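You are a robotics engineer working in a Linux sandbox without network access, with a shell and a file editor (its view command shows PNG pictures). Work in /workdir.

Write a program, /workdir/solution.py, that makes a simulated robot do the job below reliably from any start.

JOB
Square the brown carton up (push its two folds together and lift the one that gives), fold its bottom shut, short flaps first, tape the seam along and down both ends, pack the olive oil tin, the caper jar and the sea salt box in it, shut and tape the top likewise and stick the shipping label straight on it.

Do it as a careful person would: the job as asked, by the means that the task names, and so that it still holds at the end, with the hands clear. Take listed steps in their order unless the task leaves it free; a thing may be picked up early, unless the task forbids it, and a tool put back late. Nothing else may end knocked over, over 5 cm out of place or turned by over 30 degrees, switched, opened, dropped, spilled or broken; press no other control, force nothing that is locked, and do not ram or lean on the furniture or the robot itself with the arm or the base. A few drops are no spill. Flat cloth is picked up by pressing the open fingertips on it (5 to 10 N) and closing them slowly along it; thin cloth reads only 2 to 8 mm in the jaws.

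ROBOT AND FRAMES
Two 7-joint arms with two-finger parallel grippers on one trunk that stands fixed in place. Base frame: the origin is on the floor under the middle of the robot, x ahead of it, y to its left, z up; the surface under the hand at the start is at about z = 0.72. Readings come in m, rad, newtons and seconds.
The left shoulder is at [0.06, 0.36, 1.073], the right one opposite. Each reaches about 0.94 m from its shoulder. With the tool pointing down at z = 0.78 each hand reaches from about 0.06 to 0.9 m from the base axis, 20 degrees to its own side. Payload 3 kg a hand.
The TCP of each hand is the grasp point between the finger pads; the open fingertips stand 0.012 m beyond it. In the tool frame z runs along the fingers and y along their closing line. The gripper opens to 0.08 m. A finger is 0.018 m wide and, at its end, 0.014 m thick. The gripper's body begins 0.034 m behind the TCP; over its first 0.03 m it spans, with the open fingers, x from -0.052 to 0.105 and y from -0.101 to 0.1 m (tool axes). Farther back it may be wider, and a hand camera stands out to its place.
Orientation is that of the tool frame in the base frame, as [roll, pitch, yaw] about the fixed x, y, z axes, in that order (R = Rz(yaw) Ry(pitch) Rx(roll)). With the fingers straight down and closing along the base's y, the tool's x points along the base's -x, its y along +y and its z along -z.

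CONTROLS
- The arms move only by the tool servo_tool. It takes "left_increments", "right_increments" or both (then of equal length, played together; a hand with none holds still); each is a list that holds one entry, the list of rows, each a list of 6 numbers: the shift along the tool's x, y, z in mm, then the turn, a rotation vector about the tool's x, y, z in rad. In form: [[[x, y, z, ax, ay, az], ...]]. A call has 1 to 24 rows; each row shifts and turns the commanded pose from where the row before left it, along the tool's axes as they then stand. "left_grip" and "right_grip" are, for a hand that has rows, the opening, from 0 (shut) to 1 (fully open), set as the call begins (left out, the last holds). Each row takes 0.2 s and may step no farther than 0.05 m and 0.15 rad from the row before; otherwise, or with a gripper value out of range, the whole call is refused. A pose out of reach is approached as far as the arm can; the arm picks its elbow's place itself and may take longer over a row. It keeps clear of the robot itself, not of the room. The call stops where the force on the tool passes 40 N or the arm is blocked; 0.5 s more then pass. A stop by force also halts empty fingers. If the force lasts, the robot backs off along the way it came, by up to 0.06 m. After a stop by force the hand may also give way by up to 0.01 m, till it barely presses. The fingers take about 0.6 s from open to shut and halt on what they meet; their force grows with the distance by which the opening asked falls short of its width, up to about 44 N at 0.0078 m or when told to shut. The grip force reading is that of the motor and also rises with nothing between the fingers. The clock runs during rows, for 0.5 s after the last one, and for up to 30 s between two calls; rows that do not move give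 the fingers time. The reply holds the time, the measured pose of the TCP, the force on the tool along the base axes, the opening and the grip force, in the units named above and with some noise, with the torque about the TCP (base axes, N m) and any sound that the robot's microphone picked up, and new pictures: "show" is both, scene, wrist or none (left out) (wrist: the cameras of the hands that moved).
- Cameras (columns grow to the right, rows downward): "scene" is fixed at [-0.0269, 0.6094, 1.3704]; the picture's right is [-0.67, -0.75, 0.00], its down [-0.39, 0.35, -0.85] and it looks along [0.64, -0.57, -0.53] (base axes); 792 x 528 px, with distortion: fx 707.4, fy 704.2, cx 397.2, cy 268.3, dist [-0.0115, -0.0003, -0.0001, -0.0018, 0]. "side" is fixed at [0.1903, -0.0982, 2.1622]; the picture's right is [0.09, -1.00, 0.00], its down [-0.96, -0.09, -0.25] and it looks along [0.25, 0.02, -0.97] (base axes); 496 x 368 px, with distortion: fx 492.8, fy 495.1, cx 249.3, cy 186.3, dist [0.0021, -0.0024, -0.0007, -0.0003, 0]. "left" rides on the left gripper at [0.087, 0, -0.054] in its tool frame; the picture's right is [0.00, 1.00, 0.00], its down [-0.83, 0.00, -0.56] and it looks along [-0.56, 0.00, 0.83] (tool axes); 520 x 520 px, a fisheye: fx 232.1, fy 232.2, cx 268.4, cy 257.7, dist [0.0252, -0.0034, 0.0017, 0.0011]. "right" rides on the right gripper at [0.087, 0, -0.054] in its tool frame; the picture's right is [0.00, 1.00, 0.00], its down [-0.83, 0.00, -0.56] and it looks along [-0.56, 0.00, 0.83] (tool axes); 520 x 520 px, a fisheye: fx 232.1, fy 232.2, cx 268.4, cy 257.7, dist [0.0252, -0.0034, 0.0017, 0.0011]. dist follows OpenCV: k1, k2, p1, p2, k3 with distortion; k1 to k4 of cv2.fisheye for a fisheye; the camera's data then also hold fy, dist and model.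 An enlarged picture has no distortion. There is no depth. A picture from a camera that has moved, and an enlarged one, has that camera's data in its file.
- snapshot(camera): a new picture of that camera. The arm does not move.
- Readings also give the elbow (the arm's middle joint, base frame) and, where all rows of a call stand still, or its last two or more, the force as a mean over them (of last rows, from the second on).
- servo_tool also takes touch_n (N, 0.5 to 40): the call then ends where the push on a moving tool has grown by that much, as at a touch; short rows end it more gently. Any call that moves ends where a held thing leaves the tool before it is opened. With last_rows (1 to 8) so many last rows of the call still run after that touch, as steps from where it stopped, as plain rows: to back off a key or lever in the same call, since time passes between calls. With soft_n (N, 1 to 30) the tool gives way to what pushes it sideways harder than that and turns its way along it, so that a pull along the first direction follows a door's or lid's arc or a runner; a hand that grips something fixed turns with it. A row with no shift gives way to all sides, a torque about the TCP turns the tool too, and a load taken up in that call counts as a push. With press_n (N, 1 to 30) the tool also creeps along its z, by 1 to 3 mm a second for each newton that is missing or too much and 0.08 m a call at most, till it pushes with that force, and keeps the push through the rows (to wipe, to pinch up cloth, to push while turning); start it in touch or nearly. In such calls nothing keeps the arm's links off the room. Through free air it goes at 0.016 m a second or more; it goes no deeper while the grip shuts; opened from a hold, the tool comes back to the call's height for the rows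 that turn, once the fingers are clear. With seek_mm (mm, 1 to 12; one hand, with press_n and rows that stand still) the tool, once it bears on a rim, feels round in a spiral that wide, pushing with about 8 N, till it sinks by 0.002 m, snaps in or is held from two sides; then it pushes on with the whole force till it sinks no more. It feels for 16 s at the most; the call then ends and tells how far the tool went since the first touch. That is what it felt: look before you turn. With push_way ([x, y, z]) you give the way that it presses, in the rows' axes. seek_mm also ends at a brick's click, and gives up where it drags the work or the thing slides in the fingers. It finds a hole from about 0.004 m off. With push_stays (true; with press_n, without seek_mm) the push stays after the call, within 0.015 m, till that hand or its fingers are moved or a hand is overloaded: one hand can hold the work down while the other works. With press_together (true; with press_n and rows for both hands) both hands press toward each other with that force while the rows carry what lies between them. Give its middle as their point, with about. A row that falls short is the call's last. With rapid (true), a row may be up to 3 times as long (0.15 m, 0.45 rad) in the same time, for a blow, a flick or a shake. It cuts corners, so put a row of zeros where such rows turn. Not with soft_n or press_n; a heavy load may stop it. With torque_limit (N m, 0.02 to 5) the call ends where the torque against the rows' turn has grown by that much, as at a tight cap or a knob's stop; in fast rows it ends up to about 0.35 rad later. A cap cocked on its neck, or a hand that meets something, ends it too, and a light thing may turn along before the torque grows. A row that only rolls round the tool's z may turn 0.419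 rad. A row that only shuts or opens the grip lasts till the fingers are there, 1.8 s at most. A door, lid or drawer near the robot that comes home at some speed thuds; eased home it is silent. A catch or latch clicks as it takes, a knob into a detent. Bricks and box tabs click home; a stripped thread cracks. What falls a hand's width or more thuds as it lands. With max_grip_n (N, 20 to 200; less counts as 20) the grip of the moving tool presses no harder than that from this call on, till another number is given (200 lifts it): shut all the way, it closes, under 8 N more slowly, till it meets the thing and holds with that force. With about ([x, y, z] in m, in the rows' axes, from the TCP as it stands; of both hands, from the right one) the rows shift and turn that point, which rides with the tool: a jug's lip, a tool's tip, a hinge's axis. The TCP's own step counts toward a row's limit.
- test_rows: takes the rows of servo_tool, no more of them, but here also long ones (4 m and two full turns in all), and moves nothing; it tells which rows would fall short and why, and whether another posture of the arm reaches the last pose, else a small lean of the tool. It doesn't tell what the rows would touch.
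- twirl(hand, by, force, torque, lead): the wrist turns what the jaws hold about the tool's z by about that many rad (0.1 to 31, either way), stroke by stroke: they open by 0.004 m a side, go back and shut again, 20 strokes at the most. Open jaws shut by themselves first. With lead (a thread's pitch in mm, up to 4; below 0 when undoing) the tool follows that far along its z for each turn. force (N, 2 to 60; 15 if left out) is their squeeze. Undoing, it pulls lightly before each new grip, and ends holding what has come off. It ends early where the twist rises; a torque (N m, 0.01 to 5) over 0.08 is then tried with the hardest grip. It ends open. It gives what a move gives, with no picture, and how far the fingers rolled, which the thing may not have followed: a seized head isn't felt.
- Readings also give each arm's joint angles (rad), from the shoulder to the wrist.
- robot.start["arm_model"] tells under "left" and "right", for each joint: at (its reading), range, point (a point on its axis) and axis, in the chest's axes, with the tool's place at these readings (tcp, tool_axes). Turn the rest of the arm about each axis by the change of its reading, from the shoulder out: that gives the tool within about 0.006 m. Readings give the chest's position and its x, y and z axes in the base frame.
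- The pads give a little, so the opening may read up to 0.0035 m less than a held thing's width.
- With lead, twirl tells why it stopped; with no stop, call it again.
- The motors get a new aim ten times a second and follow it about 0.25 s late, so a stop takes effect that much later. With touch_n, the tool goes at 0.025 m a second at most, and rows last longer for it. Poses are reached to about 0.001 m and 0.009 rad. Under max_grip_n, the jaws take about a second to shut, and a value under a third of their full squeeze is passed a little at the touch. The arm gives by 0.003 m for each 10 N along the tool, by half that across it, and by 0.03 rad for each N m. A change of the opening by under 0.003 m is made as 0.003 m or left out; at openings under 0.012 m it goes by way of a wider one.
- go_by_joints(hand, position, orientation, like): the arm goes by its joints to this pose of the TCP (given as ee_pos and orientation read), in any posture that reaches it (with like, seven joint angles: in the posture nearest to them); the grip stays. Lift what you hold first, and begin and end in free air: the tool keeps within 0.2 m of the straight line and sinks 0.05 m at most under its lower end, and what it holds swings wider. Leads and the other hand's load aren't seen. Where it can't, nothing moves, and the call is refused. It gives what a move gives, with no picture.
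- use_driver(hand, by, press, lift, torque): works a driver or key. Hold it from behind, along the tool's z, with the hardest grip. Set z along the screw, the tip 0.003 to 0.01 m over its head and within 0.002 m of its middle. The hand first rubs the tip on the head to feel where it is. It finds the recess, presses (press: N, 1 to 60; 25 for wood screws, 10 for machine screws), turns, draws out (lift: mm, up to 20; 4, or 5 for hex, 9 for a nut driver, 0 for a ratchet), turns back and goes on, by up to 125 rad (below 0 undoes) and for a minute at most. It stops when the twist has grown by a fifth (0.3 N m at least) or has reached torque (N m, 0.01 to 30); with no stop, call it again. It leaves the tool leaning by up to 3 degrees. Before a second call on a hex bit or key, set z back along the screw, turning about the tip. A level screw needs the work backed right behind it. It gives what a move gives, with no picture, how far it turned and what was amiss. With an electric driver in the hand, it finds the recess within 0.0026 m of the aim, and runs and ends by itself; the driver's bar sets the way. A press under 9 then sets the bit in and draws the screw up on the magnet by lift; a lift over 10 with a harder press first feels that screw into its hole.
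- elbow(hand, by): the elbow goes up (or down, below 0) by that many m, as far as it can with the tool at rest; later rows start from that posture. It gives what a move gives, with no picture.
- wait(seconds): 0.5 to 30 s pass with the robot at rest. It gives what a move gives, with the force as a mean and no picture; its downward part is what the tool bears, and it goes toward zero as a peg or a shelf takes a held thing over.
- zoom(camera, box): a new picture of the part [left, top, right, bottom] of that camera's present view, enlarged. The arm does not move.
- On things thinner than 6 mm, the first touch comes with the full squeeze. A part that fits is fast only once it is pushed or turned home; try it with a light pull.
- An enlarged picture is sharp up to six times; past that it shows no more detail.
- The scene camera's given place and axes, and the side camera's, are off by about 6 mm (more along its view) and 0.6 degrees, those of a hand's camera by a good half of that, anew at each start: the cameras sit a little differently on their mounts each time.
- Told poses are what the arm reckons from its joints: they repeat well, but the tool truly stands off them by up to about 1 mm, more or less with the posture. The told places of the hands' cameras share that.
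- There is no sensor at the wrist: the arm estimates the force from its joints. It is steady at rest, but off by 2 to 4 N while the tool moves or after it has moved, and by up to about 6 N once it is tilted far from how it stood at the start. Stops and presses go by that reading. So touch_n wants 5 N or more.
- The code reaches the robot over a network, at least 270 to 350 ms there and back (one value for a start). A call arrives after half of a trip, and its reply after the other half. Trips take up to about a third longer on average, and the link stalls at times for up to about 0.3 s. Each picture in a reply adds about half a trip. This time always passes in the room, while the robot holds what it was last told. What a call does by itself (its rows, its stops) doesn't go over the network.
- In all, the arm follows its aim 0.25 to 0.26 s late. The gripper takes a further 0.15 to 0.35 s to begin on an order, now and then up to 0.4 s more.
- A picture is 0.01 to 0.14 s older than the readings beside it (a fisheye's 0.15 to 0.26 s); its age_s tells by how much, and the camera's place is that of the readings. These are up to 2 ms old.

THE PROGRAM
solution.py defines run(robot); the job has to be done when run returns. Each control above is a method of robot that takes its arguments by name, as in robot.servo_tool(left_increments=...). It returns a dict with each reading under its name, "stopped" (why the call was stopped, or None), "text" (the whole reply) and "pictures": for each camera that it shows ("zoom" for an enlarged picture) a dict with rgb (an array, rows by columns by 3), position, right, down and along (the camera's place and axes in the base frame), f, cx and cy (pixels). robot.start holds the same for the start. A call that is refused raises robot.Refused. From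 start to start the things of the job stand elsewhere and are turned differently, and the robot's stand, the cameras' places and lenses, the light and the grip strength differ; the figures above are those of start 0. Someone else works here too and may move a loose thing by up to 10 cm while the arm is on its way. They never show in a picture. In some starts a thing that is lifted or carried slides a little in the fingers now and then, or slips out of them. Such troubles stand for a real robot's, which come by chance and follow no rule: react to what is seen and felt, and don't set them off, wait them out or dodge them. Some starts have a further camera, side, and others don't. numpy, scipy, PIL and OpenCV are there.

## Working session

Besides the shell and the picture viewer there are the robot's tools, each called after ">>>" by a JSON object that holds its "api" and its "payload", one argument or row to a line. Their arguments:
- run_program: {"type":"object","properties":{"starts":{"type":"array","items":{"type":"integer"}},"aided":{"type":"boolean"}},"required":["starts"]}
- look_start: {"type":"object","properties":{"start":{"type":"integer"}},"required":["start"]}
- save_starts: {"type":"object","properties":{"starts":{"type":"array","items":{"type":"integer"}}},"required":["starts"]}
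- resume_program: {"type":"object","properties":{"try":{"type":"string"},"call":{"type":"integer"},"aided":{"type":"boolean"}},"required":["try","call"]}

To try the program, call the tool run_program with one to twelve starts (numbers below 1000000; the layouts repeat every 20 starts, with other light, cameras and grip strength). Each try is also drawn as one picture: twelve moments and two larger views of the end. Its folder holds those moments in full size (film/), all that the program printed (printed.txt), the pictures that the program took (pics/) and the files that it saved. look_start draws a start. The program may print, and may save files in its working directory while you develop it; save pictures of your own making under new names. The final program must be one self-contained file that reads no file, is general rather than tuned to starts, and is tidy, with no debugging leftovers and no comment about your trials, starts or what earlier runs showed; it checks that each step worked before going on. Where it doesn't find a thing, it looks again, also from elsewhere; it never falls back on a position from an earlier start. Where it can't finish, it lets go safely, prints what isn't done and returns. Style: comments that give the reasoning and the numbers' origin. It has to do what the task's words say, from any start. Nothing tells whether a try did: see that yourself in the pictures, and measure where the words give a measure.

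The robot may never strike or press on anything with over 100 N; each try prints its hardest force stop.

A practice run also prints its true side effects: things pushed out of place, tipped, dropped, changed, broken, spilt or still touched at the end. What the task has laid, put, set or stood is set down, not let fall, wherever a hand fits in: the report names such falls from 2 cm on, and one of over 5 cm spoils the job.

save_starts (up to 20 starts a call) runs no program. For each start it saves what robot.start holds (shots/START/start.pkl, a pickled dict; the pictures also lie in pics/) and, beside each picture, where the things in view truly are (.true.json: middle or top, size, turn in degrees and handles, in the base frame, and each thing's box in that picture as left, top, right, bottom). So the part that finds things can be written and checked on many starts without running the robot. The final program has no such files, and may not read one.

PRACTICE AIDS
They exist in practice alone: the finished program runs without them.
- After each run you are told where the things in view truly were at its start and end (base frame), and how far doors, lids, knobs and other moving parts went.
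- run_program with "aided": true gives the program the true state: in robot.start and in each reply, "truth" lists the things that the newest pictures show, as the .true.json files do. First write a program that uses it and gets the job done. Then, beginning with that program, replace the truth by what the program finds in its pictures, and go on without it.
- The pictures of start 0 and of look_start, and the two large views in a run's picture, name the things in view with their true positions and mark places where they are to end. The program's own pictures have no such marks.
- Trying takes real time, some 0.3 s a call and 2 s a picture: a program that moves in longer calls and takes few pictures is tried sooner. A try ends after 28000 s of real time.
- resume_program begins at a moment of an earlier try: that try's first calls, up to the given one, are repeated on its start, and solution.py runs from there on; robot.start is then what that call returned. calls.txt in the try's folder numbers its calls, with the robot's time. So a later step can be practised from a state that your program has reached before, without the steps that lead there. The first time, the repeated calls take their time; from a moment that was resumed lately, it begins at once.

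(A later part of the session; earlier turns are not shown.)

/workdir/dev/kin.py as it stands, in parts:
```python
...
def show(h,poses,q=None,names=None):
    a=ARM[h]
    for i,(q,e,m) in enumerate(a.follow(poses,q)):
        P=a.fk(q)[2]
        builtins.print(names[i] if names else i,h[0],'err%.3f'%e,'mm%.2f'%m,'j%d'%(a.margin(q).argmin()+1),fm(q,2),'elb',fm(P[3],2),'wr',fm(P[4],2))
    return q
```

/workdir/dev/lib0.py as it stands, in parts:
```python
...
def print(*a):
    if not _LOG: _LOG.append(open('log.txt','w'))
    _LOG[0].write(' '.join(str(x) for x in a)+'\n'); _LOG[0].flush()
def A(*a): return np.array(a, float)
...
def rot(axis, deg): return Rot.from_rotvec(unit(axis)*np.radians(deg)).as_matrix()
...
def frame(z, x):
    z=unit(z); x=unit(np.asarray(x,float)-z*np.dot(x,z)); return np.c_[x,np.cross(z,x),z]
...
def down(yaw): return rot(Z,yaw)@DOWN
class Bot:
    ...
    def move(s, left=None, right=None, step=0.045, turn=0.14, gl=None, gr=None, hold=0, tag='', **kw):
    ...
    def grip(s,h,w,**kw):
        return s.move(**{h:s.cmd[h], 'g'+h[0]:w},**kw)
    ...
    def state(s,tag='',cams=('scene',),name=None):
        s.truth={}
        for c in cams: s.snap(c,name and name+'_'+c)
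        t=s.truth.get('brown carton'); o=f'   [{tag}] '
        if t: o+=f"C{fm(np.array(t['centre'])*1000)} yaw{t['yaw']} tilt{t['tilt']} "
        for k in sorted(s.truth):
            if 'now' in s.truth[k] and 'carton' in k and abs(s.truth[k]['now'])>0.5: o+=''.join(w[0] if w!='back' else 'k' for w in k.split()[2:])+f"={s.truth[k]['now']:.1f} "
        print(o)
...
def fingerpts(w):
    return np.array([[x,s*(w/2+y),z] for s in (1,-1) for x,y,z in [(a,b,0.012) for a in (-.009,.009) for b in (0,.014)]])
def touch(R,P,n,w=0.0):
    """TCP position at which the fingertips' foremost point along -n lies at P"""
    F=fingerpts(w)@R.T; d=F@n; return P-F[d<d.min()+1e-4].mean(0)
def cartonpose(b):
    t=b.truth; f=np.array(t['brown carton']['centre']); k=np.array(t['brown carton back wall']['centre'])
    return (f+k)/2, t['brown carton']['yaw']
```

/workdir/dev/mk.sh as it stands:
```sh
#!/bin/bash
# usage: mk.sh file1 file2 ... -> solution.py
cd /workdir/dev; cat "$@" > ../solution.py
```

```bash
cd /workdir; dev/L;  dev/M 3 560 'a_left' 'b_*' c050_scene c090_scene 'd_*'
```

```text
/workdir/runs/018_start5
   [stood] C(412,-121,841) yaw-90.0 tilt90 kw=117.2 lw=62.8 rw=62.8 
[ 0.476 -0.153  0.841] -90.0
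#8 ready l p(456,-0,940) e(-0,1,0) a0.4 F(2.6,-0.7,1.1) o0.0
#8 ready r p(455,-305,940) e(-1,0,-0) a0.4 F(-0.6,-3.1,1.9) o0.0
   [ready] C(412,-121,841) yaw-90.0 tilt90 kw=117.2 ftf=1.3 lw=62.8 rw=62.8 
#10 0 l p(457,-24,940) e(1,2,-0) a0.1 F(2.1,1.0,1.2) o0.0
#10 0 r p(456,-280,940) e(0,-1,0) a0.5 F(-0.8,-1.3,-0.3) o0.0
   [] C(410,-131,842) yaw-90.0 tilt90 kw=116.6 ftf=1.3 lbf=2.5 lw=63.5 rbf=2.5 rw=63.5 
#12 10 l p(457,-34,940) e(1,2,0) a0.2 F(1.6,1.7,0.6) o0.0
#12 10 r p(456,-271,940) e(-0,-1,1) a0.4 F(0.5,-3.2,0.8) o0.0
   [] C(406,-141,843) yaw-91.0 tilt91 kw=102.6 ftf=1.3 lbf=10.3 lw=77.4 rbf=10.1 rw=77.4 
#14 20 l p(457,-42,938) e(1,3,0) a0.1 F(2.2,2.9,0.5) o0.0
#14 20 r p(456,-263,938) e(0,-2,1) a0.3 F(-0.8,-6.4,2.1) o0.0
   [] C(405,-149,842) yaw-91.0 tilt90 kw=93.5 ftf=1.3 lbf=17.2 lw=86.5 rbf=17.7 rw=86.5 
#16 35 l p(457,-56,932) e(1,3,0) a0.1 F(1.1,3.4,1.1) o0.0
#16 35 r p(456,-249,933) e(-0,-2,1) a0.3 F(1.8,-5.6,0.4) o0.0
   [] C(405,-150,842) yaw-91.0 tilt90 kw=91.8 ftf=1.3 lbf=33.2 lw=88.2 rbf=32.5 rw=88.2 
#18 50 l p(456,-85,945) e(1,2,0) a0.2 F(2.1,3.6,0.4) o0.0
#18 50 r p(456,-220,946) e(0,-2,1) a0.5 F(0.4,-5.8,2.9) o0.0
   [] C(404,-157,841) yaw-89.0 tilt90 kw=92.7 ftf=1.2 lbf=43.9 lw=87.3 rbf=50.3 rw=87.3 
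#20 65 l p(457,-94,934) e(1,2,1) a0.3 F(1.0,3.9,2.1) o0.0
#20 65 r p(456,-211,934) e(0,-1,1) a0.3 F(0.7,-4.4,4.6) o0.0
   [] C(404,-156,841) yaw-89.0 tilt90 kw=92.5 ftf=1.0 lbf=59.5 lw=87.5 rbf=63.9 rw=87.5 
#22 80 l p(456,-100,921) e(-0,1,1) a0.2 F(3.9,1.0,4.1) o0.0
#22 80 r p(456,-206,921) e(0,-1,1) a0.2 F(-0.9,-4.7,2.5) o0.0
   [] C(404,-156,841) yaw-89.0 tilt90 kw=92.6 ftf=1.3 lbf=75.0 lw=87.4 rbf=77.7 rw=87.4 
#24 90 l p(456,-102,912) e(0,1,2) a0.3 F(2.2,-2.0,5.3) o0.0
#24 90 r p(456,-204,912) e(0,-0,1) a0.3 F(-0.2,-2.1,3.1) o0.0
   [] C(404,-156,841) yaw-89.0 tilt90 kw=92.6 ftf=1.1 lbf=85.3 lw=87.4 rbf=86.9 rw=87.4 
#26 100 l p(457,-102,902) e(1,1,1) a0.4 F(3.3,-1.5,4.2) o0.0
#26 100 r p(457,-205,906) e(1,-1,5) a1.5 F(-1.7,-4.8,16.1) o0.0
   [] C(405,-156,841) yaw-89.0 tilt90 kw=92.6 lbf=95.8 lw=87.4 rbf=92.0 rw=87.4 
#28 rel l p(457,-90,939) e(1,2,-1) a0.1 F(2.7,0.8,1.0) o0.0
#28 rel r p(456,-214,940) e(0,0,0) a0.3 F(0.8,0.1,1.3) o0.0
   [free] C(403,-155,841) yaw-89.0 tilt90 kw=93.4 ftf=1.1 lbf=51.5 lw=86.6 rbf=58.4 rw=86.6 
```

View /tmp/a.jpg

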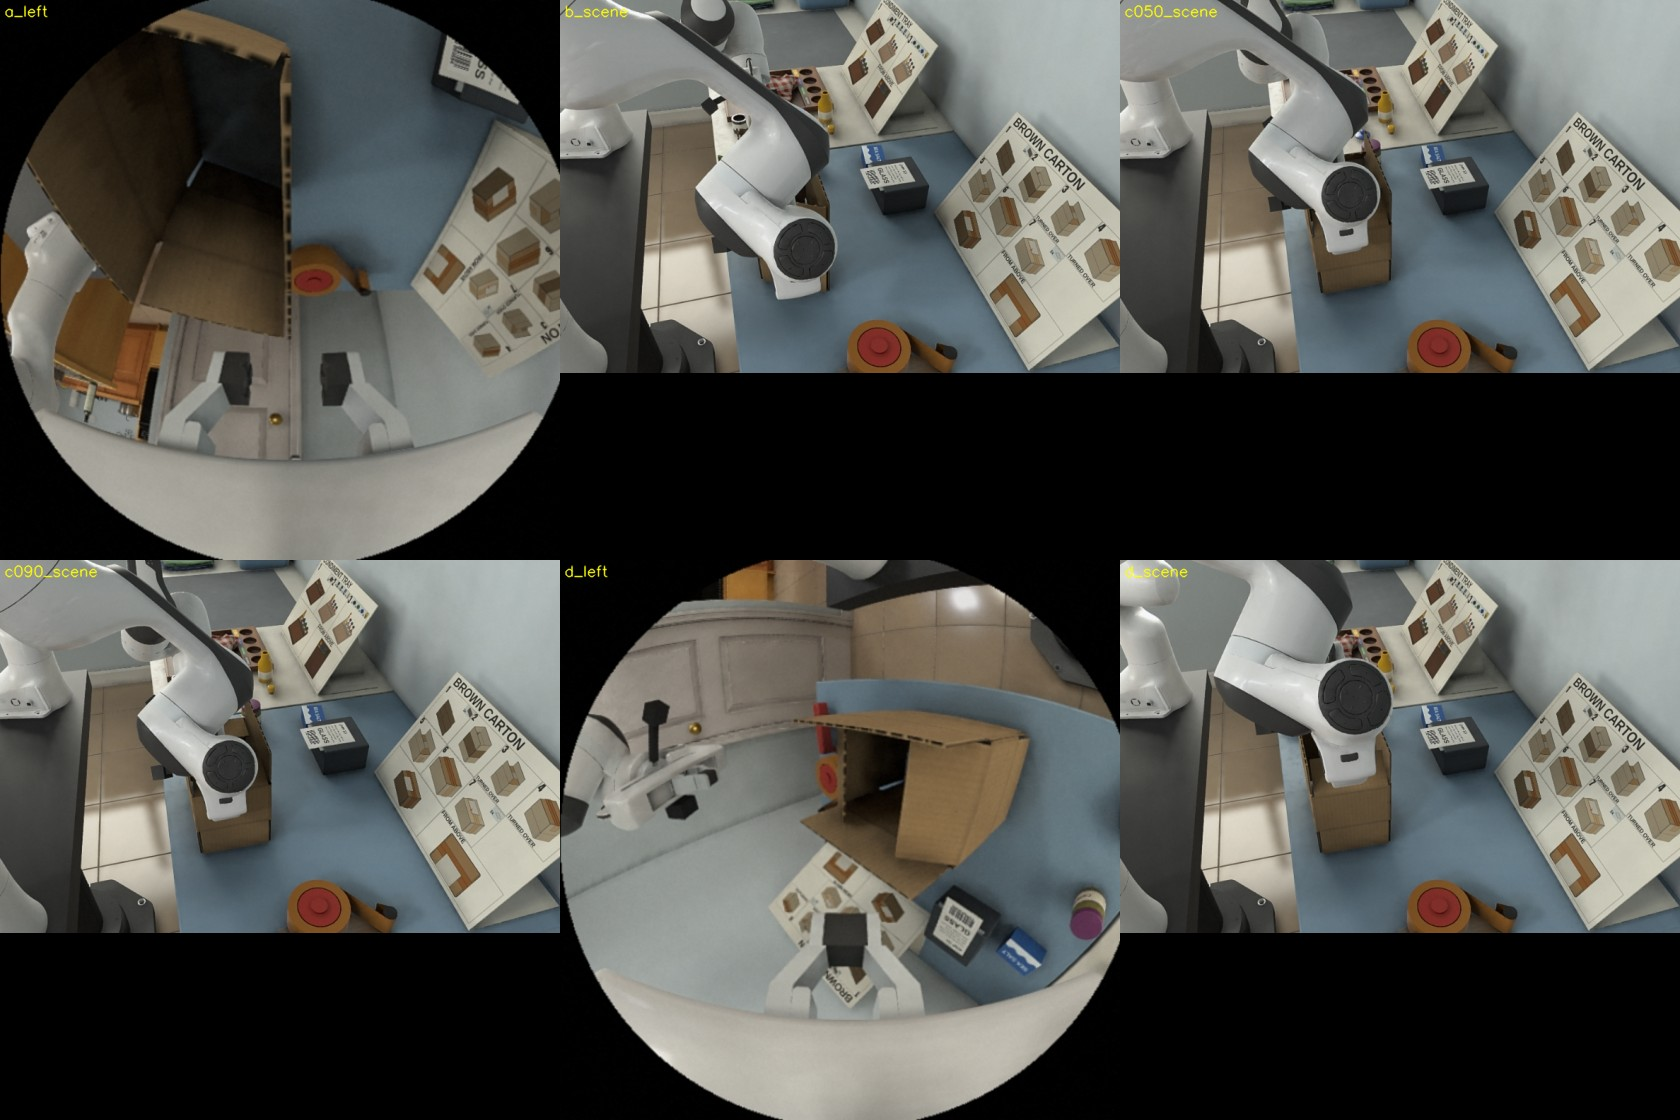

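```bash
cd /workdir
python3 - <<'EOF'
s=open('/workdir/dev/lib0.py').read()
s=s.replace("""    F=fingerpts(w)@R.T; d=F@n; return P-F[d<d.min()+1e-4].mean(0)""","""    F=fingerpts(w)@R.T; m=F.mean(0); return P-m+n*(m@n-(F@n).min())""")
open('/workdir/dev/lib0.py','w').write(s)
EOF
cat > dev/e13.py <<'EOF'
def run(robot):
    b=Bot(robot); b.state()
    c,yaw=cartonpose(b); C=rot(Z,yaw+90); top=0.892; print(c,yaw)
    def pose(s,al,back=0,r=0.048,lean=35):
        R=C@rot(Y,s*lean)@frame(-Z,s*X); n=C@rot(Y,-s*al)@(s*X); up=C@rot(Y,-s*al)@Z
        P=A(c[0],c[1],top)+C@A(s*0.07,0,0)+n*(0.0037+back)+up*r
        return touch(R,P,n,0.08),R
    up=lambda P,z:(P[0]+Z*z,P[1])
    r=b.cmd['right']
    b.move(right=[(r[0]+A(0.05,-0.03,0.03),rot(Y,35)@down(80)),(r[0]+A(0.1,0,0.03),rot(Y,35)@down(160))],gr=0.08,tag='r')
    b.move(left=up(pose(-1,0,0.04),0.1),right=up(pose(1,0,0.04),0.1),gl=0.08,tag='above')
    b.move(left=pose(-1,0,0.015),right=pose(1,0,0.015),tag='ready'); b.state('ready',name='b')
    a0=-10
    for a in (5,12,20,30,45,60,75,88):
        xs=np.linspace(a0,a,5)[1:]; a0=a
        b.move(left=[pose(-1,x) for x in xs],right=[pose(1,x) for x in xs],hold=2,tag=str(a)); b.state(name=f'c{a:03d}')
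    b.move(left=[pose(-1,x,0.003) for x in np.arange(85,29,-5)],right=[pose(1,x,0.003) for x in np.arange(85,29,-5)],tag='rel')
    b.move(left=up(pose(-1,20,0.04),0.12),right=up(pose(1,20,0.04),0.12)); b.state('free',('scene','left'),name='d')
EOF
dev/mk.sh lib0.py e13.py; tail -2 runs/018_start5/calls.txt
```

```text
53 98.1 s snapshot
54 98.6 s snapshot
```

>>> {"api": "resume_program", "payload": {
  "try": "018_start5",
  "call": 52,
  "aided": true
}}

```text
start 5: the program ran to its end; ended at 128 s after 25 calls; force stops 6, the hardest at 61 N; side effects: none; picture: runs/019_start5/film.png
truly, at the start (base frame, m): brown carton middle [0.518, -0.125, 0.722], turned -90.0 degrees; olive oil tin middle [0.422, 0.16, 0.74], turned -38.0 degrees; brown carton inside top [0.473, -0.125, 0.793], turned -90.0 degrees; caper jar middle [0.596, 0.136, 0.753], turned -19.0 degrees; sea salt box middle [0.755, 0.088, 0.74], turned -99.0 degrees; shipping label middle [0.743, -0.045, 0.795], turned -90.0 degrees; brown carton back top flap middle [0.604, -0.265, 0.731], turned to 0.0 degrees (shut 90.0, open 0.0); brown carton back wall middle [0.518, -0.265, 0.731], turned to 178.0 degrees (shut 90.0, open 0.0); brown carton front top flap middle [0.604, -0.125, 0.722], turned to 0.0 degrees (shut 90.0, open 0.0); green lid middle [0.513, 0.265, 0.732], turned -90.0 degrees; brown carton right top flap middle [0.6, -0.3, 0.724], turned to -0.0 degrees (shut 90.0, open 0.0); brown carton left top flap middle [0.6, -0.09, 0.728], turned to 0.0 degrees (shut 90.0, open 0.0); blue lid middle [0.598, 0.265, 0.732], turned -90.0 degrees; brown carton right wall middle [0.518, -0.3, 0.724], turned to 2.0 degrees (shut 90.0, open 0.0); brown carton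 left wall middle [0.518, -0.09, 0.728], turned to 2.0 degrees (shut 90.0, open 0.0); black lid middle [0.428, 0.265, 0.732], turned -90.0 degrees
truly, at the end (base frame, m): brown carton middle [0.403, -0.158, 0.841], turned -90.0 degrees; olive oil tin middle [0.422, 0.16, 0.74], turned -38.0 degrees; brown carton inside top [0.475, -0.158, 0.886], turned -90.0 degrees; caper jar middle [0.596, 0.136, 0.753], turned -19.0 degrees; sea salt box middle [0.755, 0.088, 0.74], turned -99.0 degrees; shipping label middle [0.743, -0.045, 0.795], turned -90.0 degrees; brown carton back bottom flap middle [0.546, -0.165, 0.928], turned to 0.8 degrees (shut 90.0, open 0.0); brown carton front bottom flap middle [0.403, -0.158, 0.928], turned to 0.9 degrees (shut 90.0, open 0.0); brown carton left bottom flap middle [0.474, -0.083, 0.91], turned to 51.5 degrees (shut 90.0, open 0.0); brown carton right bottom flap middle [0.476, -0.24, 0.909], turned to 54.6 degrees (shut 90.0, open 0.0); brown carton back wall middle [0.546, -0.165, 0.841], turned to 92.9 degrees (shut 90.0, open 0.0); brown carton left wall middle [0.475, -0.055, 0.841], turned to 87.1 degrees (shut 90.0, open 0.0); brown carton right wall middle [0.475, -0.269, 0.841], turned to 87.1 degrees (shut 90.0, open 0.0); brown carton back top flap middle [0.546, -0.165, 0.755], turned to 1.4 degrees (shut 90.0, open 0.0); brown carton front top flap middle [0.403, -0.158, 0.755], turned to 0.0 degrees (shut 90.0, open 0.0); brown carton left top flap middle [0.475, -0.055, 0.759], turned to -0.0 degrees (shut 90.0, open 0.0)
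truly, parts that move: brown carton back top flap turns from 90 (shut) to 0 (open) degrees: 0 at the start, 0 to 1.4 on the way, 1.4 at the end; brown carton back wall turns from 90 (shut) to 0 (open) degrees: 178 at the start, 90.2 to 178 on the way, 92.9 at the end; brown carton front top flap turns from 90 (shut) to 0 (open) degrees: 0 at the start, 0 to 2 on the way, 0 at the end; brown carton right top flap turns from 90 (shut) to 0 (open) degrees: -0 at the start, -0 to -0 on the way, 0 at the end; brown carton left top flap turns from 90 (shut) to 0 (open) degrees: 0 at the start, 0 to 0 on the way, -0 at the end; brown carton right wall turns from 90 (shut) to 0 (open) degrees: 2 at the start, 2 to 89.8 on the way, 87.1 at the end; brown carton left wall turns from 90 (shut) to 0 (open) degrees: 2 at the start, 2 to 89.8 on the way, 87.1 at the end; brown carton back bottom flap turns from 90 (shut) to 0 (open) degrees: -2.1 at the start, -2.1 to 5 on the way, 0.8 at the end
```

```bash
cd /workdir; dev/L;  dev/M 3 560 'b_*' c030_scene c088_scene 'd_*'
```

```text
/workdir/runs/019_start5
   [] C(403,-155,841) yaw-89.0 tilt90 kw=93.4 ftf=1.1 lbf=51.5 lw=86.6 rbf=58.4 rw=86.6 
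[ 0.475  -0.1575  0.841 ] -89.0
#2 r r p(557,-286,1104) e(1,0,-1) a0.3 F(-0.1,-2.4,1.3) o80.0
#3 above l p(348,-159,1050) e(1,0,0) a0.3 F(1.4,-2.6,-1.0) o79.7
#3 above r p(604,-155,1050) e(1,0,0) a0.3 F(0.9,-1.3,0.9) o80.0
#4 ready l p(372,-159,950) e(0,1,0) a0.3 F(2.3,-3.0,-0.8) o79.7
#4 ready r p(579,-156,950) e(1,0,0) a0.4 F(2.1,-1.6,1.0) o80.0
   [ready] C(403,-155,841) yaw-89.0 tilt90 ktf=1.2 kw=93.4 ftf=1.1 lbf=51.5 lw=86.6 rbf=58.4 rw=86.6 
#6 5 l p(391,-159,950) e(-1,-0,-0) a0.3 F(-1.3,-4.5,-0.9) o79.7
#6 5 r p(560,-156,952) e(2,-0,1) a0.4 F(3.5,0.1,1.1) o80.0
   [] C(404,-155,841) yaw-89.0 tilt90 kbf=3.8 ktf=1.2 kw=91.0 fbf=3.3 ftf=1.1 lbf=51.5 lw=89.0 rbf=58.4 rw=89.0 
#8 12 l p(392,-161,952) e(-6,-2,1) a0.6 F(-13.6,-3.9,0.6) o79.7
#8 12 r p(559,-157,954) e(7,-1,3) a0.8 F(13.9,0.5,3.9) o80.0
   [] C(404,-156,841) yaw-89.0 tilt90 kbf=4.9 ktf=1.2 kw=90.3 fbf=4.3 ftf=1.2 lbf=51.6 lw=89.6 rbf=58.3 rw=89.6 
#10 20 l p(391,-164,951) e(-15,-5,1) a0.9 F(-30.4,-3.9,1.7) o79.7
#10 20 r p(557,-159,956) e(13,-2,6) a1.4 F(33.5,0.1,5.1) o80.0
   [] C(402,-156,841) yaw-89.0 tilt90 kbf=5.0 ktf=0.9 kw=90.3 fbf=4.5 ftf=2.0 lbf=51.8 lw=89.7 rbf=58.3 rw=89.7 
  STOP stopped in row 3 (right hand): the force on the tool passed its limit at 43 N (the readings are
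#12 30 l p(391,-165,952) e(0,0,0) a0.0 F(-1.3,-3.8,1.0) o79.7
#12 30 r p(557,-160,957) e(0,0,0) a0.0 F(3.4,-1.4,2.0) o80.0
   [] C(402,-155,841) yaw-89.0 tilt90 kbf=4.7 ktf=1.0 kw=90.2 fbf=4.3 ftf=1.4 lbf=51.9 lw=89.8 rbf=55.2 rw=89.8 
  STOP stopped in row 2 (right hand): the force on the tool passed its limit at 49 N (the readings are
#14 45 l p(388,-168,949) e(0,0,0) a0.0 F(-1.7,-2.1,0.0) o79.7
#14 45 r p(555,-161,957) e(0,0,0) a0.0 F(3.5,-1.6,2.0) o80.0
   [] C(401,-158,841) yaw-90.0 tilt90 kbf=4.7 ktf=0.9 kw=90.2 fbf=4.3 ftf=1.1 lbf=51.8 lw=89.8 rbf=55.0 rw=89.8 
  STOP stopped in row 2 (right hand): the force on the tool passed its limit at 49 N (the readings are
#16 60 l p(390,-171,944) e(0,0,0) a0.0 F(-2.4,-2.2,-0.6) o79.7
#16 60 r p(557,-164,955) e(0,0,0) a0.0 F(8.3,-4.2,2.3) o80.0
   [] C(402,-158,841) yaw-90.0 tilt90 kbf=4.7 ktf=1.1 kw=90.2 fbf=4.3 ftf=0.8 lbf=51.9 lw=89.8 rbf=55.0 rw=89.8 
  STOP stopped in row 2 (left hand): the force on the tool passed its limit at 49 N (the readings are 
#18 75 l p(387,-174,940) e(0,0,0) a0.0 F(-4.9,-1.6,1.5) o79.7
#18 75 r p(555,-164,954) e(0,0,0) a0.0 F(5.6,-1.3,1.6) o80.0
   [] C(400,-158,841) yaw-90.0 tilt90 kbf=4.7 ktf=1.1 kw=90.2 fbf=4.3 ftf=0.8 lbf=51.8 lw=89.8 rbf=55.0 rw=89.8 
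  STOP stopped in row 2 (right hand): the force on the tool passed its limit at 61 N (the readings are
#20 88 l p(387,-176,933) e(0,0,0) a0.0 F(-3.2,-2.4,-0.3) o79.7
#20 88 r p(555,-165,950) e(0,0,0) a0.0 F(6.5,-0.6,3.5) o80.0
   [] C(402,-158,841) yaw-90.0 tilt89 kbf=4.6 ktf=1.4 kw=90.2 fbf=4.3 ftf=0.9 lbf=51.9 lw=89.8 rbf=55.0 rw=89.8 
  STOP stopped in row 2 (right hand): the force on the tool passed its limit at 48 N (the readings are
#22 rel l p(387,-177,929) e(0,0,0) a0.0 F(-1.7,-3.1,-0.4) o79.7
#22 rel r p(556,-165,948) e(0,0,0) a0.0 F(4.6,-2.0,2.9) o80.0
   [free] C(403,-158,841) yaw-90.0 tilt90 kbf=0.8 ktf=1.4 kw=92.9 fbf=0.9 lbf=51.5 lw=87.1 rbf=54.6 rw=87.1 
```

```bash
cd /workdir
cat > /tmp/t1.py <<'EOF'
import sys; sys.path.insert(0,'/workdir/dev')
from kin import *
for c in (A(0.48,-0.19,0.93),A(0.42,-0.1,0.86)):
  print(c)
  for h,s,cam in (('left',-1,1),('right',1,-1),('left',1,1),('right',-1,-1)):
    R=rot(Y,s*50)@frame(-Z,cam*Y)
    show(h,[(c+A(s*0.14,0,0.1),R),(c+A(s*0.13,0,0.02),R),(c+A(s*0.06,0,-0.03),R)],names=['end%+d'%s]*3)
EOF
python3 /tmp/t1.py
```

```text
[ 0.48 -0.19  0.93]
end-1 l err0.000 mm0.51 j4 (0.45,0.30,0.90,2.04,-1.30,1.13,0.48) elb (0.16,0.24,1.36) wr (0.21,-0.11,1.19)
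end-1 l err0.000 mm0.99 j4 (0.53,0.45,0.79,2.05,-1.46,1.12,0.63) elb (0.19,0.21,1.33) wr (0.22,-0.12,1.12)
end-1 l err0.000 mm1.02 j4 (0.56,0.59,0.65,1.94,-1.59,1.04,0.64) elb (0.23,0.20,1.30) wr (0.30,-0.12,1.07)
end+1 r err0.000 mm0.86 j4 (0.06,0.83,0.28,0.97,0.07,2.19,-1.21) elb (0.35,-0.32,1.23) wr (0.73,-0.22,1.23)
end+1 r err0.000 mm0.90 j2 (0.05,0.83,0.26,1.18,0.06,1.99,-1.25) elb (0.35,-0.32,1.23) wr (0.71,-0.22,1.15)
end+1 r err0.000 mm0.97 j2 (0.03,0.65,0.27,1.63,0.08,1.72,-1.27) elb (0.31,-0.33,1.28) wr (0.64,-0.22,1.10)
end+1 l err0.149 mm0.40 j4 (0.43,1.19,0.66,0.51,0.01,2.07,-0.58) elb (0.33,0.18,1.13) wr (0.65,-0.04,1.18)
end+1 l err0.137 mm0.40 j4 (0.45,1.28,0.64,0.51,-0.01,2.01,-0.66) elb (0.33,0.17,1.10) wr (0.64,-0.06,1.12)
end+1 l err0.101 mm0.39 j2 (0.51,1.34,0.63,0.51,0.00,1.96,-0.67) elb (0.32,0.16,1.08) wr (0.62,-0.09,1.07)
end-1 r err0.121 mm0.00 j4 (0.65,-1.01,-0.06,3.04,-1.23,0.53,0.01) elb (-0.11,-0.50,1.31) wr (0.19,-0.27,1.22)
end-1 r err0.099 mm0.00 j4 (0.55,-0.56,0.01,3.04,-1.89,0.43,0.73) elb (-0.03,-0.41,1.38) wr (0.23,-0.25,1.13)
end-1 r err0.000 mm0.07 j4 (0.57,-0.15,-0.10,2.82,-2.29,0.50,1.10) elb (0.09,-0.35,1.40) wr (0.31,-0.23,1.09)
[ 0.42 -0.1   0.86]
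end-1 l err0.000 mm0.34 j4 (0.15,0.15,1.20,2.40,-1.33,1.02,0.72) elb (0.12,0.27,1.38) wr (0.16,-0.03,1.14)
end-1 l err0.000 mm0.64 j4 (0.35,0.44,0.98,2.37,-1.59,1.16,0.91) elb (0.20,0.24,1.34) wr (0.18,-0.05,1.07)
end-1 l err0.000 mm0.70 j4 (0.39,0.58,0.78,2.26,-1.78,1.11,0.92) elb (0.24,0.22,1.30) wr (0.25,-0.05,1.02)
end+1 r err0.000 mm0.99 j2 (0.12,0.73,0.33,1.34,0.14,1.89,-1.11) elb (0.32,-0.30,1.26) wr (0.67,-0.14,1.15)
end+1 r err0.000 mm0.92 j2 (0.14,0.81,0.31,1.43,0.12,1.73,-1.15) elb (0.34,-0.30,1.24) wr (0.66,-0.14,1.07)
end+1 r err0.000 mm0.96 j2 (0.14,0.71,0.32,1.76,0.15,1.50,-1.17) elb (0.32,-0.30,1.26) wr (0.59,-0.13,1.03)
end+1 l err0.025 mm0.20 j4 (0.49,1.33,0.44,0.30,0.15,2.20,-0.75) elb (0.33,0.18,1.08) wr (0.66,-0.02,1.14)
end+1 l err0.020 mm0.20 j4 (0.48,1.40,0.51,0.39,0.06,2.07,-0.80) elb (0.33,0.18,1.06) wr (0.66,-0.03,1.06)
end+1 l err0.235 mm0.00 j2 (0.73,1.73,0.45,0.10,0.16,2.39,-0.75) elb (0.26,0.13,0.95) wr (0.56,-0.12,0.93)
end-1 r err0.000 mm0.01 j4 (0.62,-0.60,0.49,3.03,-1.21,0.52,0.57) elb (-0.06,-0.40,1.37) wr (0.15,-0.17,1.13)
end-1 r err0.000 mm0.04 j4 (0.40,-0.20,0.67,2.92,-1.70,0.63,1.09) elb (0.04,-0.31,1.40) wr (0.18,-0.14,1.07)
end-1 r err0.000 mm0.17 j4 (0.27,0.15,0.59,2.75,-2.06,0.79,1.22) elb (0.16,-0.28,1.37) wr (0.25,-0.13,1.03)
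```

```bash
cd /workdir; cat > dev/e14.py <<'EOF'
def run(robot):
    b=Bot(robot)
    R=rot(Z,90)@rot(Y,90)@rot(Z,-20)@frame(X,Y); b.cmd['left']=(A(0.5,-0.13,T+0.241-0.022+0.001),R)
    b.grip('left',0.03,hold=2)
    b.move(left=(A(0.5,-0.13,1.03),R),step=0.02); b.state('stood',('scene','left'))
    c,yaw=cartonpose(b); C=rot(Z,yaw); top=0.892; o=A(c[0],c[1],top)
    up=lambda P,z:(P[0]+Z*z,P[1])
    def short(s,al,back=0,r=0.05,lean=50):
        R=C@rot(Y,s*lean)@frame(-Z,-s*Y); n=C@rot(Y,-s*al)@(s*X); u=C@rot(Y,-s*al)@Z
        return touch(R,o+C@A(s*0.105,-s*0.02,-.004)+n*(0.0037+back)+u*r,n),R
    b.move(left=up(short(-1,0,0.04),0.12),right=up(short(1,0,0.04),0.12),gl=0,gr=0)
    b.move(left=short(-1,0,0.025),right=short(1,0,0.025),tag='ready')
    b.move(left=short(-1,0),right=short(1,0),step=0.004)
    for xs in (np.arange(3,31,3),np.arange(35,86,5)):
        b.move(left=[short(-1,x) for x in xs],right=[short(1,x) for x in xs],hold=2,tag='short'); b.state()
    xs=np.arange(80,39,-8)
    b.move(left=[short(-1,x,0.003) for x in xs]+[up(short(-1,20,0.03),0.1)],right=[short(1,x,0.003) for x in xs]+[up(short(1,20,0.03),0.1)]); b.state('free',('scene','left'),name='a')
    c,yaw=cartonpose(b); C=rot(Z,yaw); o=A(c[0],c[1],top)
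    def long(s,al,back=0,r=0.045,lean=60,w=0.06):
        R=C@rot(X,-s*lean)@frame(-Z,s*Y); n=C@rot(X,s*al)@(s*Y); u=C@rot(X,s*al)@Z
        return touch(R,o+C@A(0,s*0.07,0)+n*(0.0037+back)+u*r,n,w),R
    def hold(x,z,tilt):
        R=C@rot(Y,-tilt)@frame(-Z,-Y); k=R@A(0,0,0.012)+C@rot(Y,-tilt)@A(-0.054,0,0)
        return o+C@A(x,-0.03,z)-k,R
    b.move(left=[up(long(1,0,0.08),0.12),long(1,0,0.015)],gl=0.06,tag='B')
    b.move(right=hold(-0.066,0.10,20),gr=0.08); b.move(right=hold(-0.066,0.05,20),step=0.02)
    b.move(right=hold(-0.06,0.026,20),step=0.005,tag='A1'); b.move(right=hold(-0.046,0.02,20),step=0.004,tag='A2'); b.state(name='b')
    b.move(right=[hold(-0.048,0.015,10),hold(-0.054,-0.002,0)],step=0.004,turn=0.04,hold=2,tag='A3'); b.state(name='c')
    a0=-10
    for a in (5,15,40,65,88):
        xs=np.linspace(a0,a,6)[1:]; a0=a
        r=b.move(left=[long(1,x) for x in xs],hold=2,tag=str(a),touch_n=25); b.state(name=f'd{a:03d}')
        if r['stopped']: return
    b.move(right=up(b.cmd['right'],0.12),step=0.02); b.state('Aout',name='e')
    b.move(right=[up(long(-1,0,0.03,lean=35),0.08),long(-1,0,0.012,lean=35)],gr=0.06)
    b.move(right=[long(-1,x,lean=35) for x in np.arange(-5,89,4)],hold=2,tag='2nd'); b.state('shut',name='f')
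EOF
dev/mk.sh lib0.py e14.py
```

```text
(no output)
```

>>> {"api": "resume_program", "payload": {
  "try": "014_start5",
  "call": 27,
  "aided": true
}}

```text
start 5: the program ran to its end; ended at 131 s after 37 calls; force stops 2, the hardest at 46 N; side effects: order front bottom is still touched; order left bottom is still touched; order right bottom is still touched; picture: runs/020_start5/film.png
truly, at the start (base frame, m): brown carton middle [0.518, -0.125, 0.722], turned -90.0 degrees; olive oil tin middle [0.422, 0.16, 0.74], turned -38.0 degrees; brown carton inside top [0.473, -0.125, 0.793], turned -90.0 degrees; caper jar middle [0.596, 0.136, 0.753], turned -19.0 degrees; sea salt box middle [0.755, 0.088, 0.74], turned -99.0 degrees; shipping label middle [0.743, -0.045, 0.795], turned -90.0 degrees; brown carton back top flap middle [0.604, -0.265, 0.731], turned to 0.0 degrees (shut 90.0, open 0.0); brown carton back wall middle [0.518, -0.265, 0.731], turned to 178.0 degrees (shut 90.0, open 0.0); brown carton front top flap middle [0.604, -0.125, 0.722], turned to 0.0 degrees (shut 90.0, open 0.0); green lid middle [0.513, 0.265, 0.732], turned -90.0 degrees; brown carton right top flap middle [0.6, -0.3, 0.724], turned to -0.0 degrees (shut 90.0, open 0.0); brown carton left top flap middle [0.6, -0.09, 0.728], turned to 0.0 degrees (shut 90.0, open 0.0); blue lid middle [0.598, 0.265, 0.732], turned -90.0 degrees; brown carton right wall middle [0.518, -0.3, 0.724], turned to 2.0 degrees (shut 90.0, open 0.0); brown carton left wall middle [0.518, -0.09, 0.728], turned to 2.0 degrees (shut 90.0, open 0.0); black lid middle [0.428, 0.265, 0.732], turned -90.0 degrees
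truly, at the end (base frame, m): brown carton middle [0.463, -0.315, 0.841], turned -5.0 degrees; olive oil tin middle [0.422, 0.16, 0.74], turned -38.0 degrees; brown carton inside top [0.469, -0.243, 0.886], turned -5.0 degrees; caper jar middle [0.596, 0.136, 0.753], turned -19.0 degrees; sea salt box middle [0.755, 0.088, 0.74], turned -99.0 degrees; shipping label middle [0.743, -0.045, 0.795], turned -90.0 degrees; brown carton back bottom flap middle [0.493, -0.173, 0.928], turned to -0.9 degrees (shut 90.0, open 0.0); brown carton back wall middle [0.493, -0.174, 0.841], turned to 97.3 degrees (shut 90.0, open 0.0); brown carton right bottom flap middle [0.568, -0.251, 0.92], turned to 28.5 degrees (shut 90.0, open 0.0); brown carton front bottom flap middle [0.463, -0.316, 0.928], turned to -2.1 degrees (shut 90.0, open 0.0); brown carton left bottom flap middle [0.392, -0.239, 0.917], turned to 36.2 degrees (shut 90.0, open 0.0); brown carton right wall middle [0.585, -0.254, 0.841], turned to 82.7 degrees (shut 90.0, open 0.0); brown carton left wall middle [0.372, -0.234, 0.841], turned to 82.7 degrees (shut 90.0, open 0.0); brown carton back top flap middle [0.493, -0.175, 0.755], turned to 1.8 degrees (shut 90.0, open 0.0); brown carton front top flap middle [0.463, -0.315, 0.755], turned to -0.5 degrees (shut 90.0, open 0.0); brown carton right top flap middle [0.584, -0.254, 0.759], turned to -0.0 degrees (shut 90.0, open 0.0)
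truly, parts that move: brown carton back top flap turns from 90 (shut) to 0 (open) degrees: 0 at the start, 0 to 1.9 on the way, 1.8 at the end; brown carton back wall turns from 90 (shut) to 0 (open) degrees: 178 at the start, 95.3 to 178 on the way, 97.3 at the end; brown carton front top flap turns from 90 (shut) to 0 (open) degrees: 0 at the start, -0.6 to 1.6 on the way, -0.5 at the end; brown carton right top flap turns from 90 (shut) to 0 (open) degrees: -0 at the start, -0 to -0 on the way, -0 at the end; brown carton left top flap turns from 90 (shut) to 0 (open) degrees: 0 at the start, 0 to 0 on the way, 0 at the end; brown carton right wall turns from 90 (shut) to 0 (open) degrees: 2 at the start, 2 to 84.7 on the way, 82.7 at the end; brown carton left wall turns from 90 (shut) to 0 (open) degrees: 2 at the start, 2 to 84.7 on the way, 82.7 at the end; brown carton back bottom flap turns from 90 (shut) to 0 (open) degrees: -0 at the start, -11.6 to -0 on the way, -0.9 at the end
```

```bash
cd /workdir; dev/L;  dev/M 3 560 a_scene 'b_*' 'c_*' d040_scene 'e_*' 'f_*'
```

```text
/workdir/runs/020_start5
   [stood] C(453,-257,841) yaw0.0 tilt90 kw=117.1 lw=62.9 rw=62.9 
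    ['right hand out of reach, approached as far as the arm can: row 13 (row 13: the arm is stretched; short by 0.015 m and 0.07 rad)']
#6 ready l p(333,-173,945) e(-0,-0,-0) a0.3 F(2.7,-3.6,-0.4) o0.0
#6 ready r p(637,-214,946) e(0,-1,-0) a0.1 F(2.1,-1.4,0.3) o0.0
#8 short l p(386,-174,942) e(-4,-0,0) a0.3 F(-6.4,-1.6,-1.8) o0.0
#8 short r p(582,-214,943) e(3,-1,1) a0.4 F(9.2,-2.5,1.6) o0.0
   [] C(452,-258,842) yaw-6.0 tilt90 kbf=-6.3 kw=110.7 fbf=-6.5 ftf=1.3 lbf=23.8 lw=69.3 rbf=23.3 rw=69.3 
#10 short l p(411,-176,920) e(-8,-3,7) a0.8 F(-14.2,2.0,13.9) o0.0
#10 short r p(557,-214,921) e(7,-1,8) a1.1 F(14.6,-3.9,16.1) o0.0
   [] C(465,-264,841) yaw-7.0 tilt90 kbf=-11.6 kw=98.4 fbf=-11.8 ftf=1.6 lbf=62.7 lw=81.6 rbf=62.2 rw=81.6 
   [free] C(469,-264,841) yaw-5.0 tilt90 kbf=-1.5 kw=96.8 fbf=-1.5 ftf=1.1 lbf=31.7 lw=83.2 rbf=34.6 rw=83.2 
#15 B l p(493,-90,943) e(-0,-0,-0) a0.3 F(2.2,-1.8,1.8) o59.8
#18 A1 r p(469,-223,950) e(1,-0,2) a0.5 F(0.7,-0.6,5.6) o79.4
#19 A2 r p(483,-223,942) e(1,0,0) a0.4 F(0.8,-3.0,4.0) o79.7
   [] C(463,-265,841) yaw-8.0 tilt90 kbf=-1.5 ktf=1.7 kw=95.3 fbf=-2.5 lbf=51.4 lw=84.7 rbf=31.5 rw=84.7 
  STOP stopped in row 12 (right hand): the force on the tool passed its limit at 46 N (the readings ar
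#21 A3 r p(484,-222,924) e(0,0,0) a0.0 F(-2.6,-2.2,1.1) o80.0
   [] C(464,-266,841) yaw-7.0 tilt90 kbf=-1.5 ktf=1.3 kw=97.4 fbf=-1.6 ftf=-0.6 lbf=32.5 lw=82.6 rbf=28.1 rw=82.6 
#23 5 l p(490,-110,942) e(-1,0,-1) a0.3 F(3.6,-1.1,0.2) o59.8
   [] C(464,-269,841) yaw-6.0 tilt90 kbf=-0.9 ktf=1.3 kw=97.4 fbf=-1.6 lbf=32.4 lw=82.6 rbf=28.1 rw=82.6 
#25 15 l p(490,-119,942) e(-0,0,-1) a0.3 F(3.0,-0.7,1.6) o59.8
   [] C(466,-277,841) yaw-5.0 tilt90 kbf=-0.9 ktf=1.2 kw=97.4 fbf=-1.6 lbf=32.4 lw=82.6 rbf=28.1 rw=82.6 
#27 40 l p(488,-138,935) e(-0,0,-1) a0.3 F(3.0,-1.8,1.9) o59.8
   [] C(464,-298,841) yaw-5.0 tilt90 kbf=-0.9 ktf=0.9 kw=97.4 fbf=-1.6 lbf=32.4 lw=82.6 rbf=28.1 rw=82.6 
#29 65 l p(488,-150,924) e(-0,0,-1) a0.3 F(1.7,0.2,1.3) o59.8
   [] C(463,-308,841) yaw-5.0 tilt90 kbf=-0.9 ktf=0.8 kw=97.4 fbf=-1.6 lbf=32.4 lw=82.6 rbf=28.1 rw=82.6 
#31 88 l p(488,-157,910) e(1,1,-1) a0.3 F(2.3,0.8,1.0) o59.8
   [] C(462,-316,841) yaw-5.0 tilt90 kbf=-0.9 ktf=0.7 kw=97.4 fbf=-1.6 ftf=0.6 lbf=32.3 lw=82.6 rbf=28.1 rw=82.6 
   [Aout] C(462,-316,841) yaw-5.0 tilt90 kbf=-0.9 ktf=0.7 kw=97.4 fbf=-1.6 lbf=32.3 lw=82.6 rbf=28.1 rw=82.6 
  STOP stopped in row 24 (right hand): the force on the tool passed its limit at 41 N (the readings ar
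#36 2nd r p(486,-231,929) e(0,0,0) a0.0 F(0.4,-1.5,4.7) o60.2
   [shut] C(463,-315,841) yaw-5.0 tilt90 kbf=-0.9 ktf=1.8 kw=97.3 fbf=-2.1 lbf=36.2 lw=82.7 rbf=28.5 rw=82.7 
```

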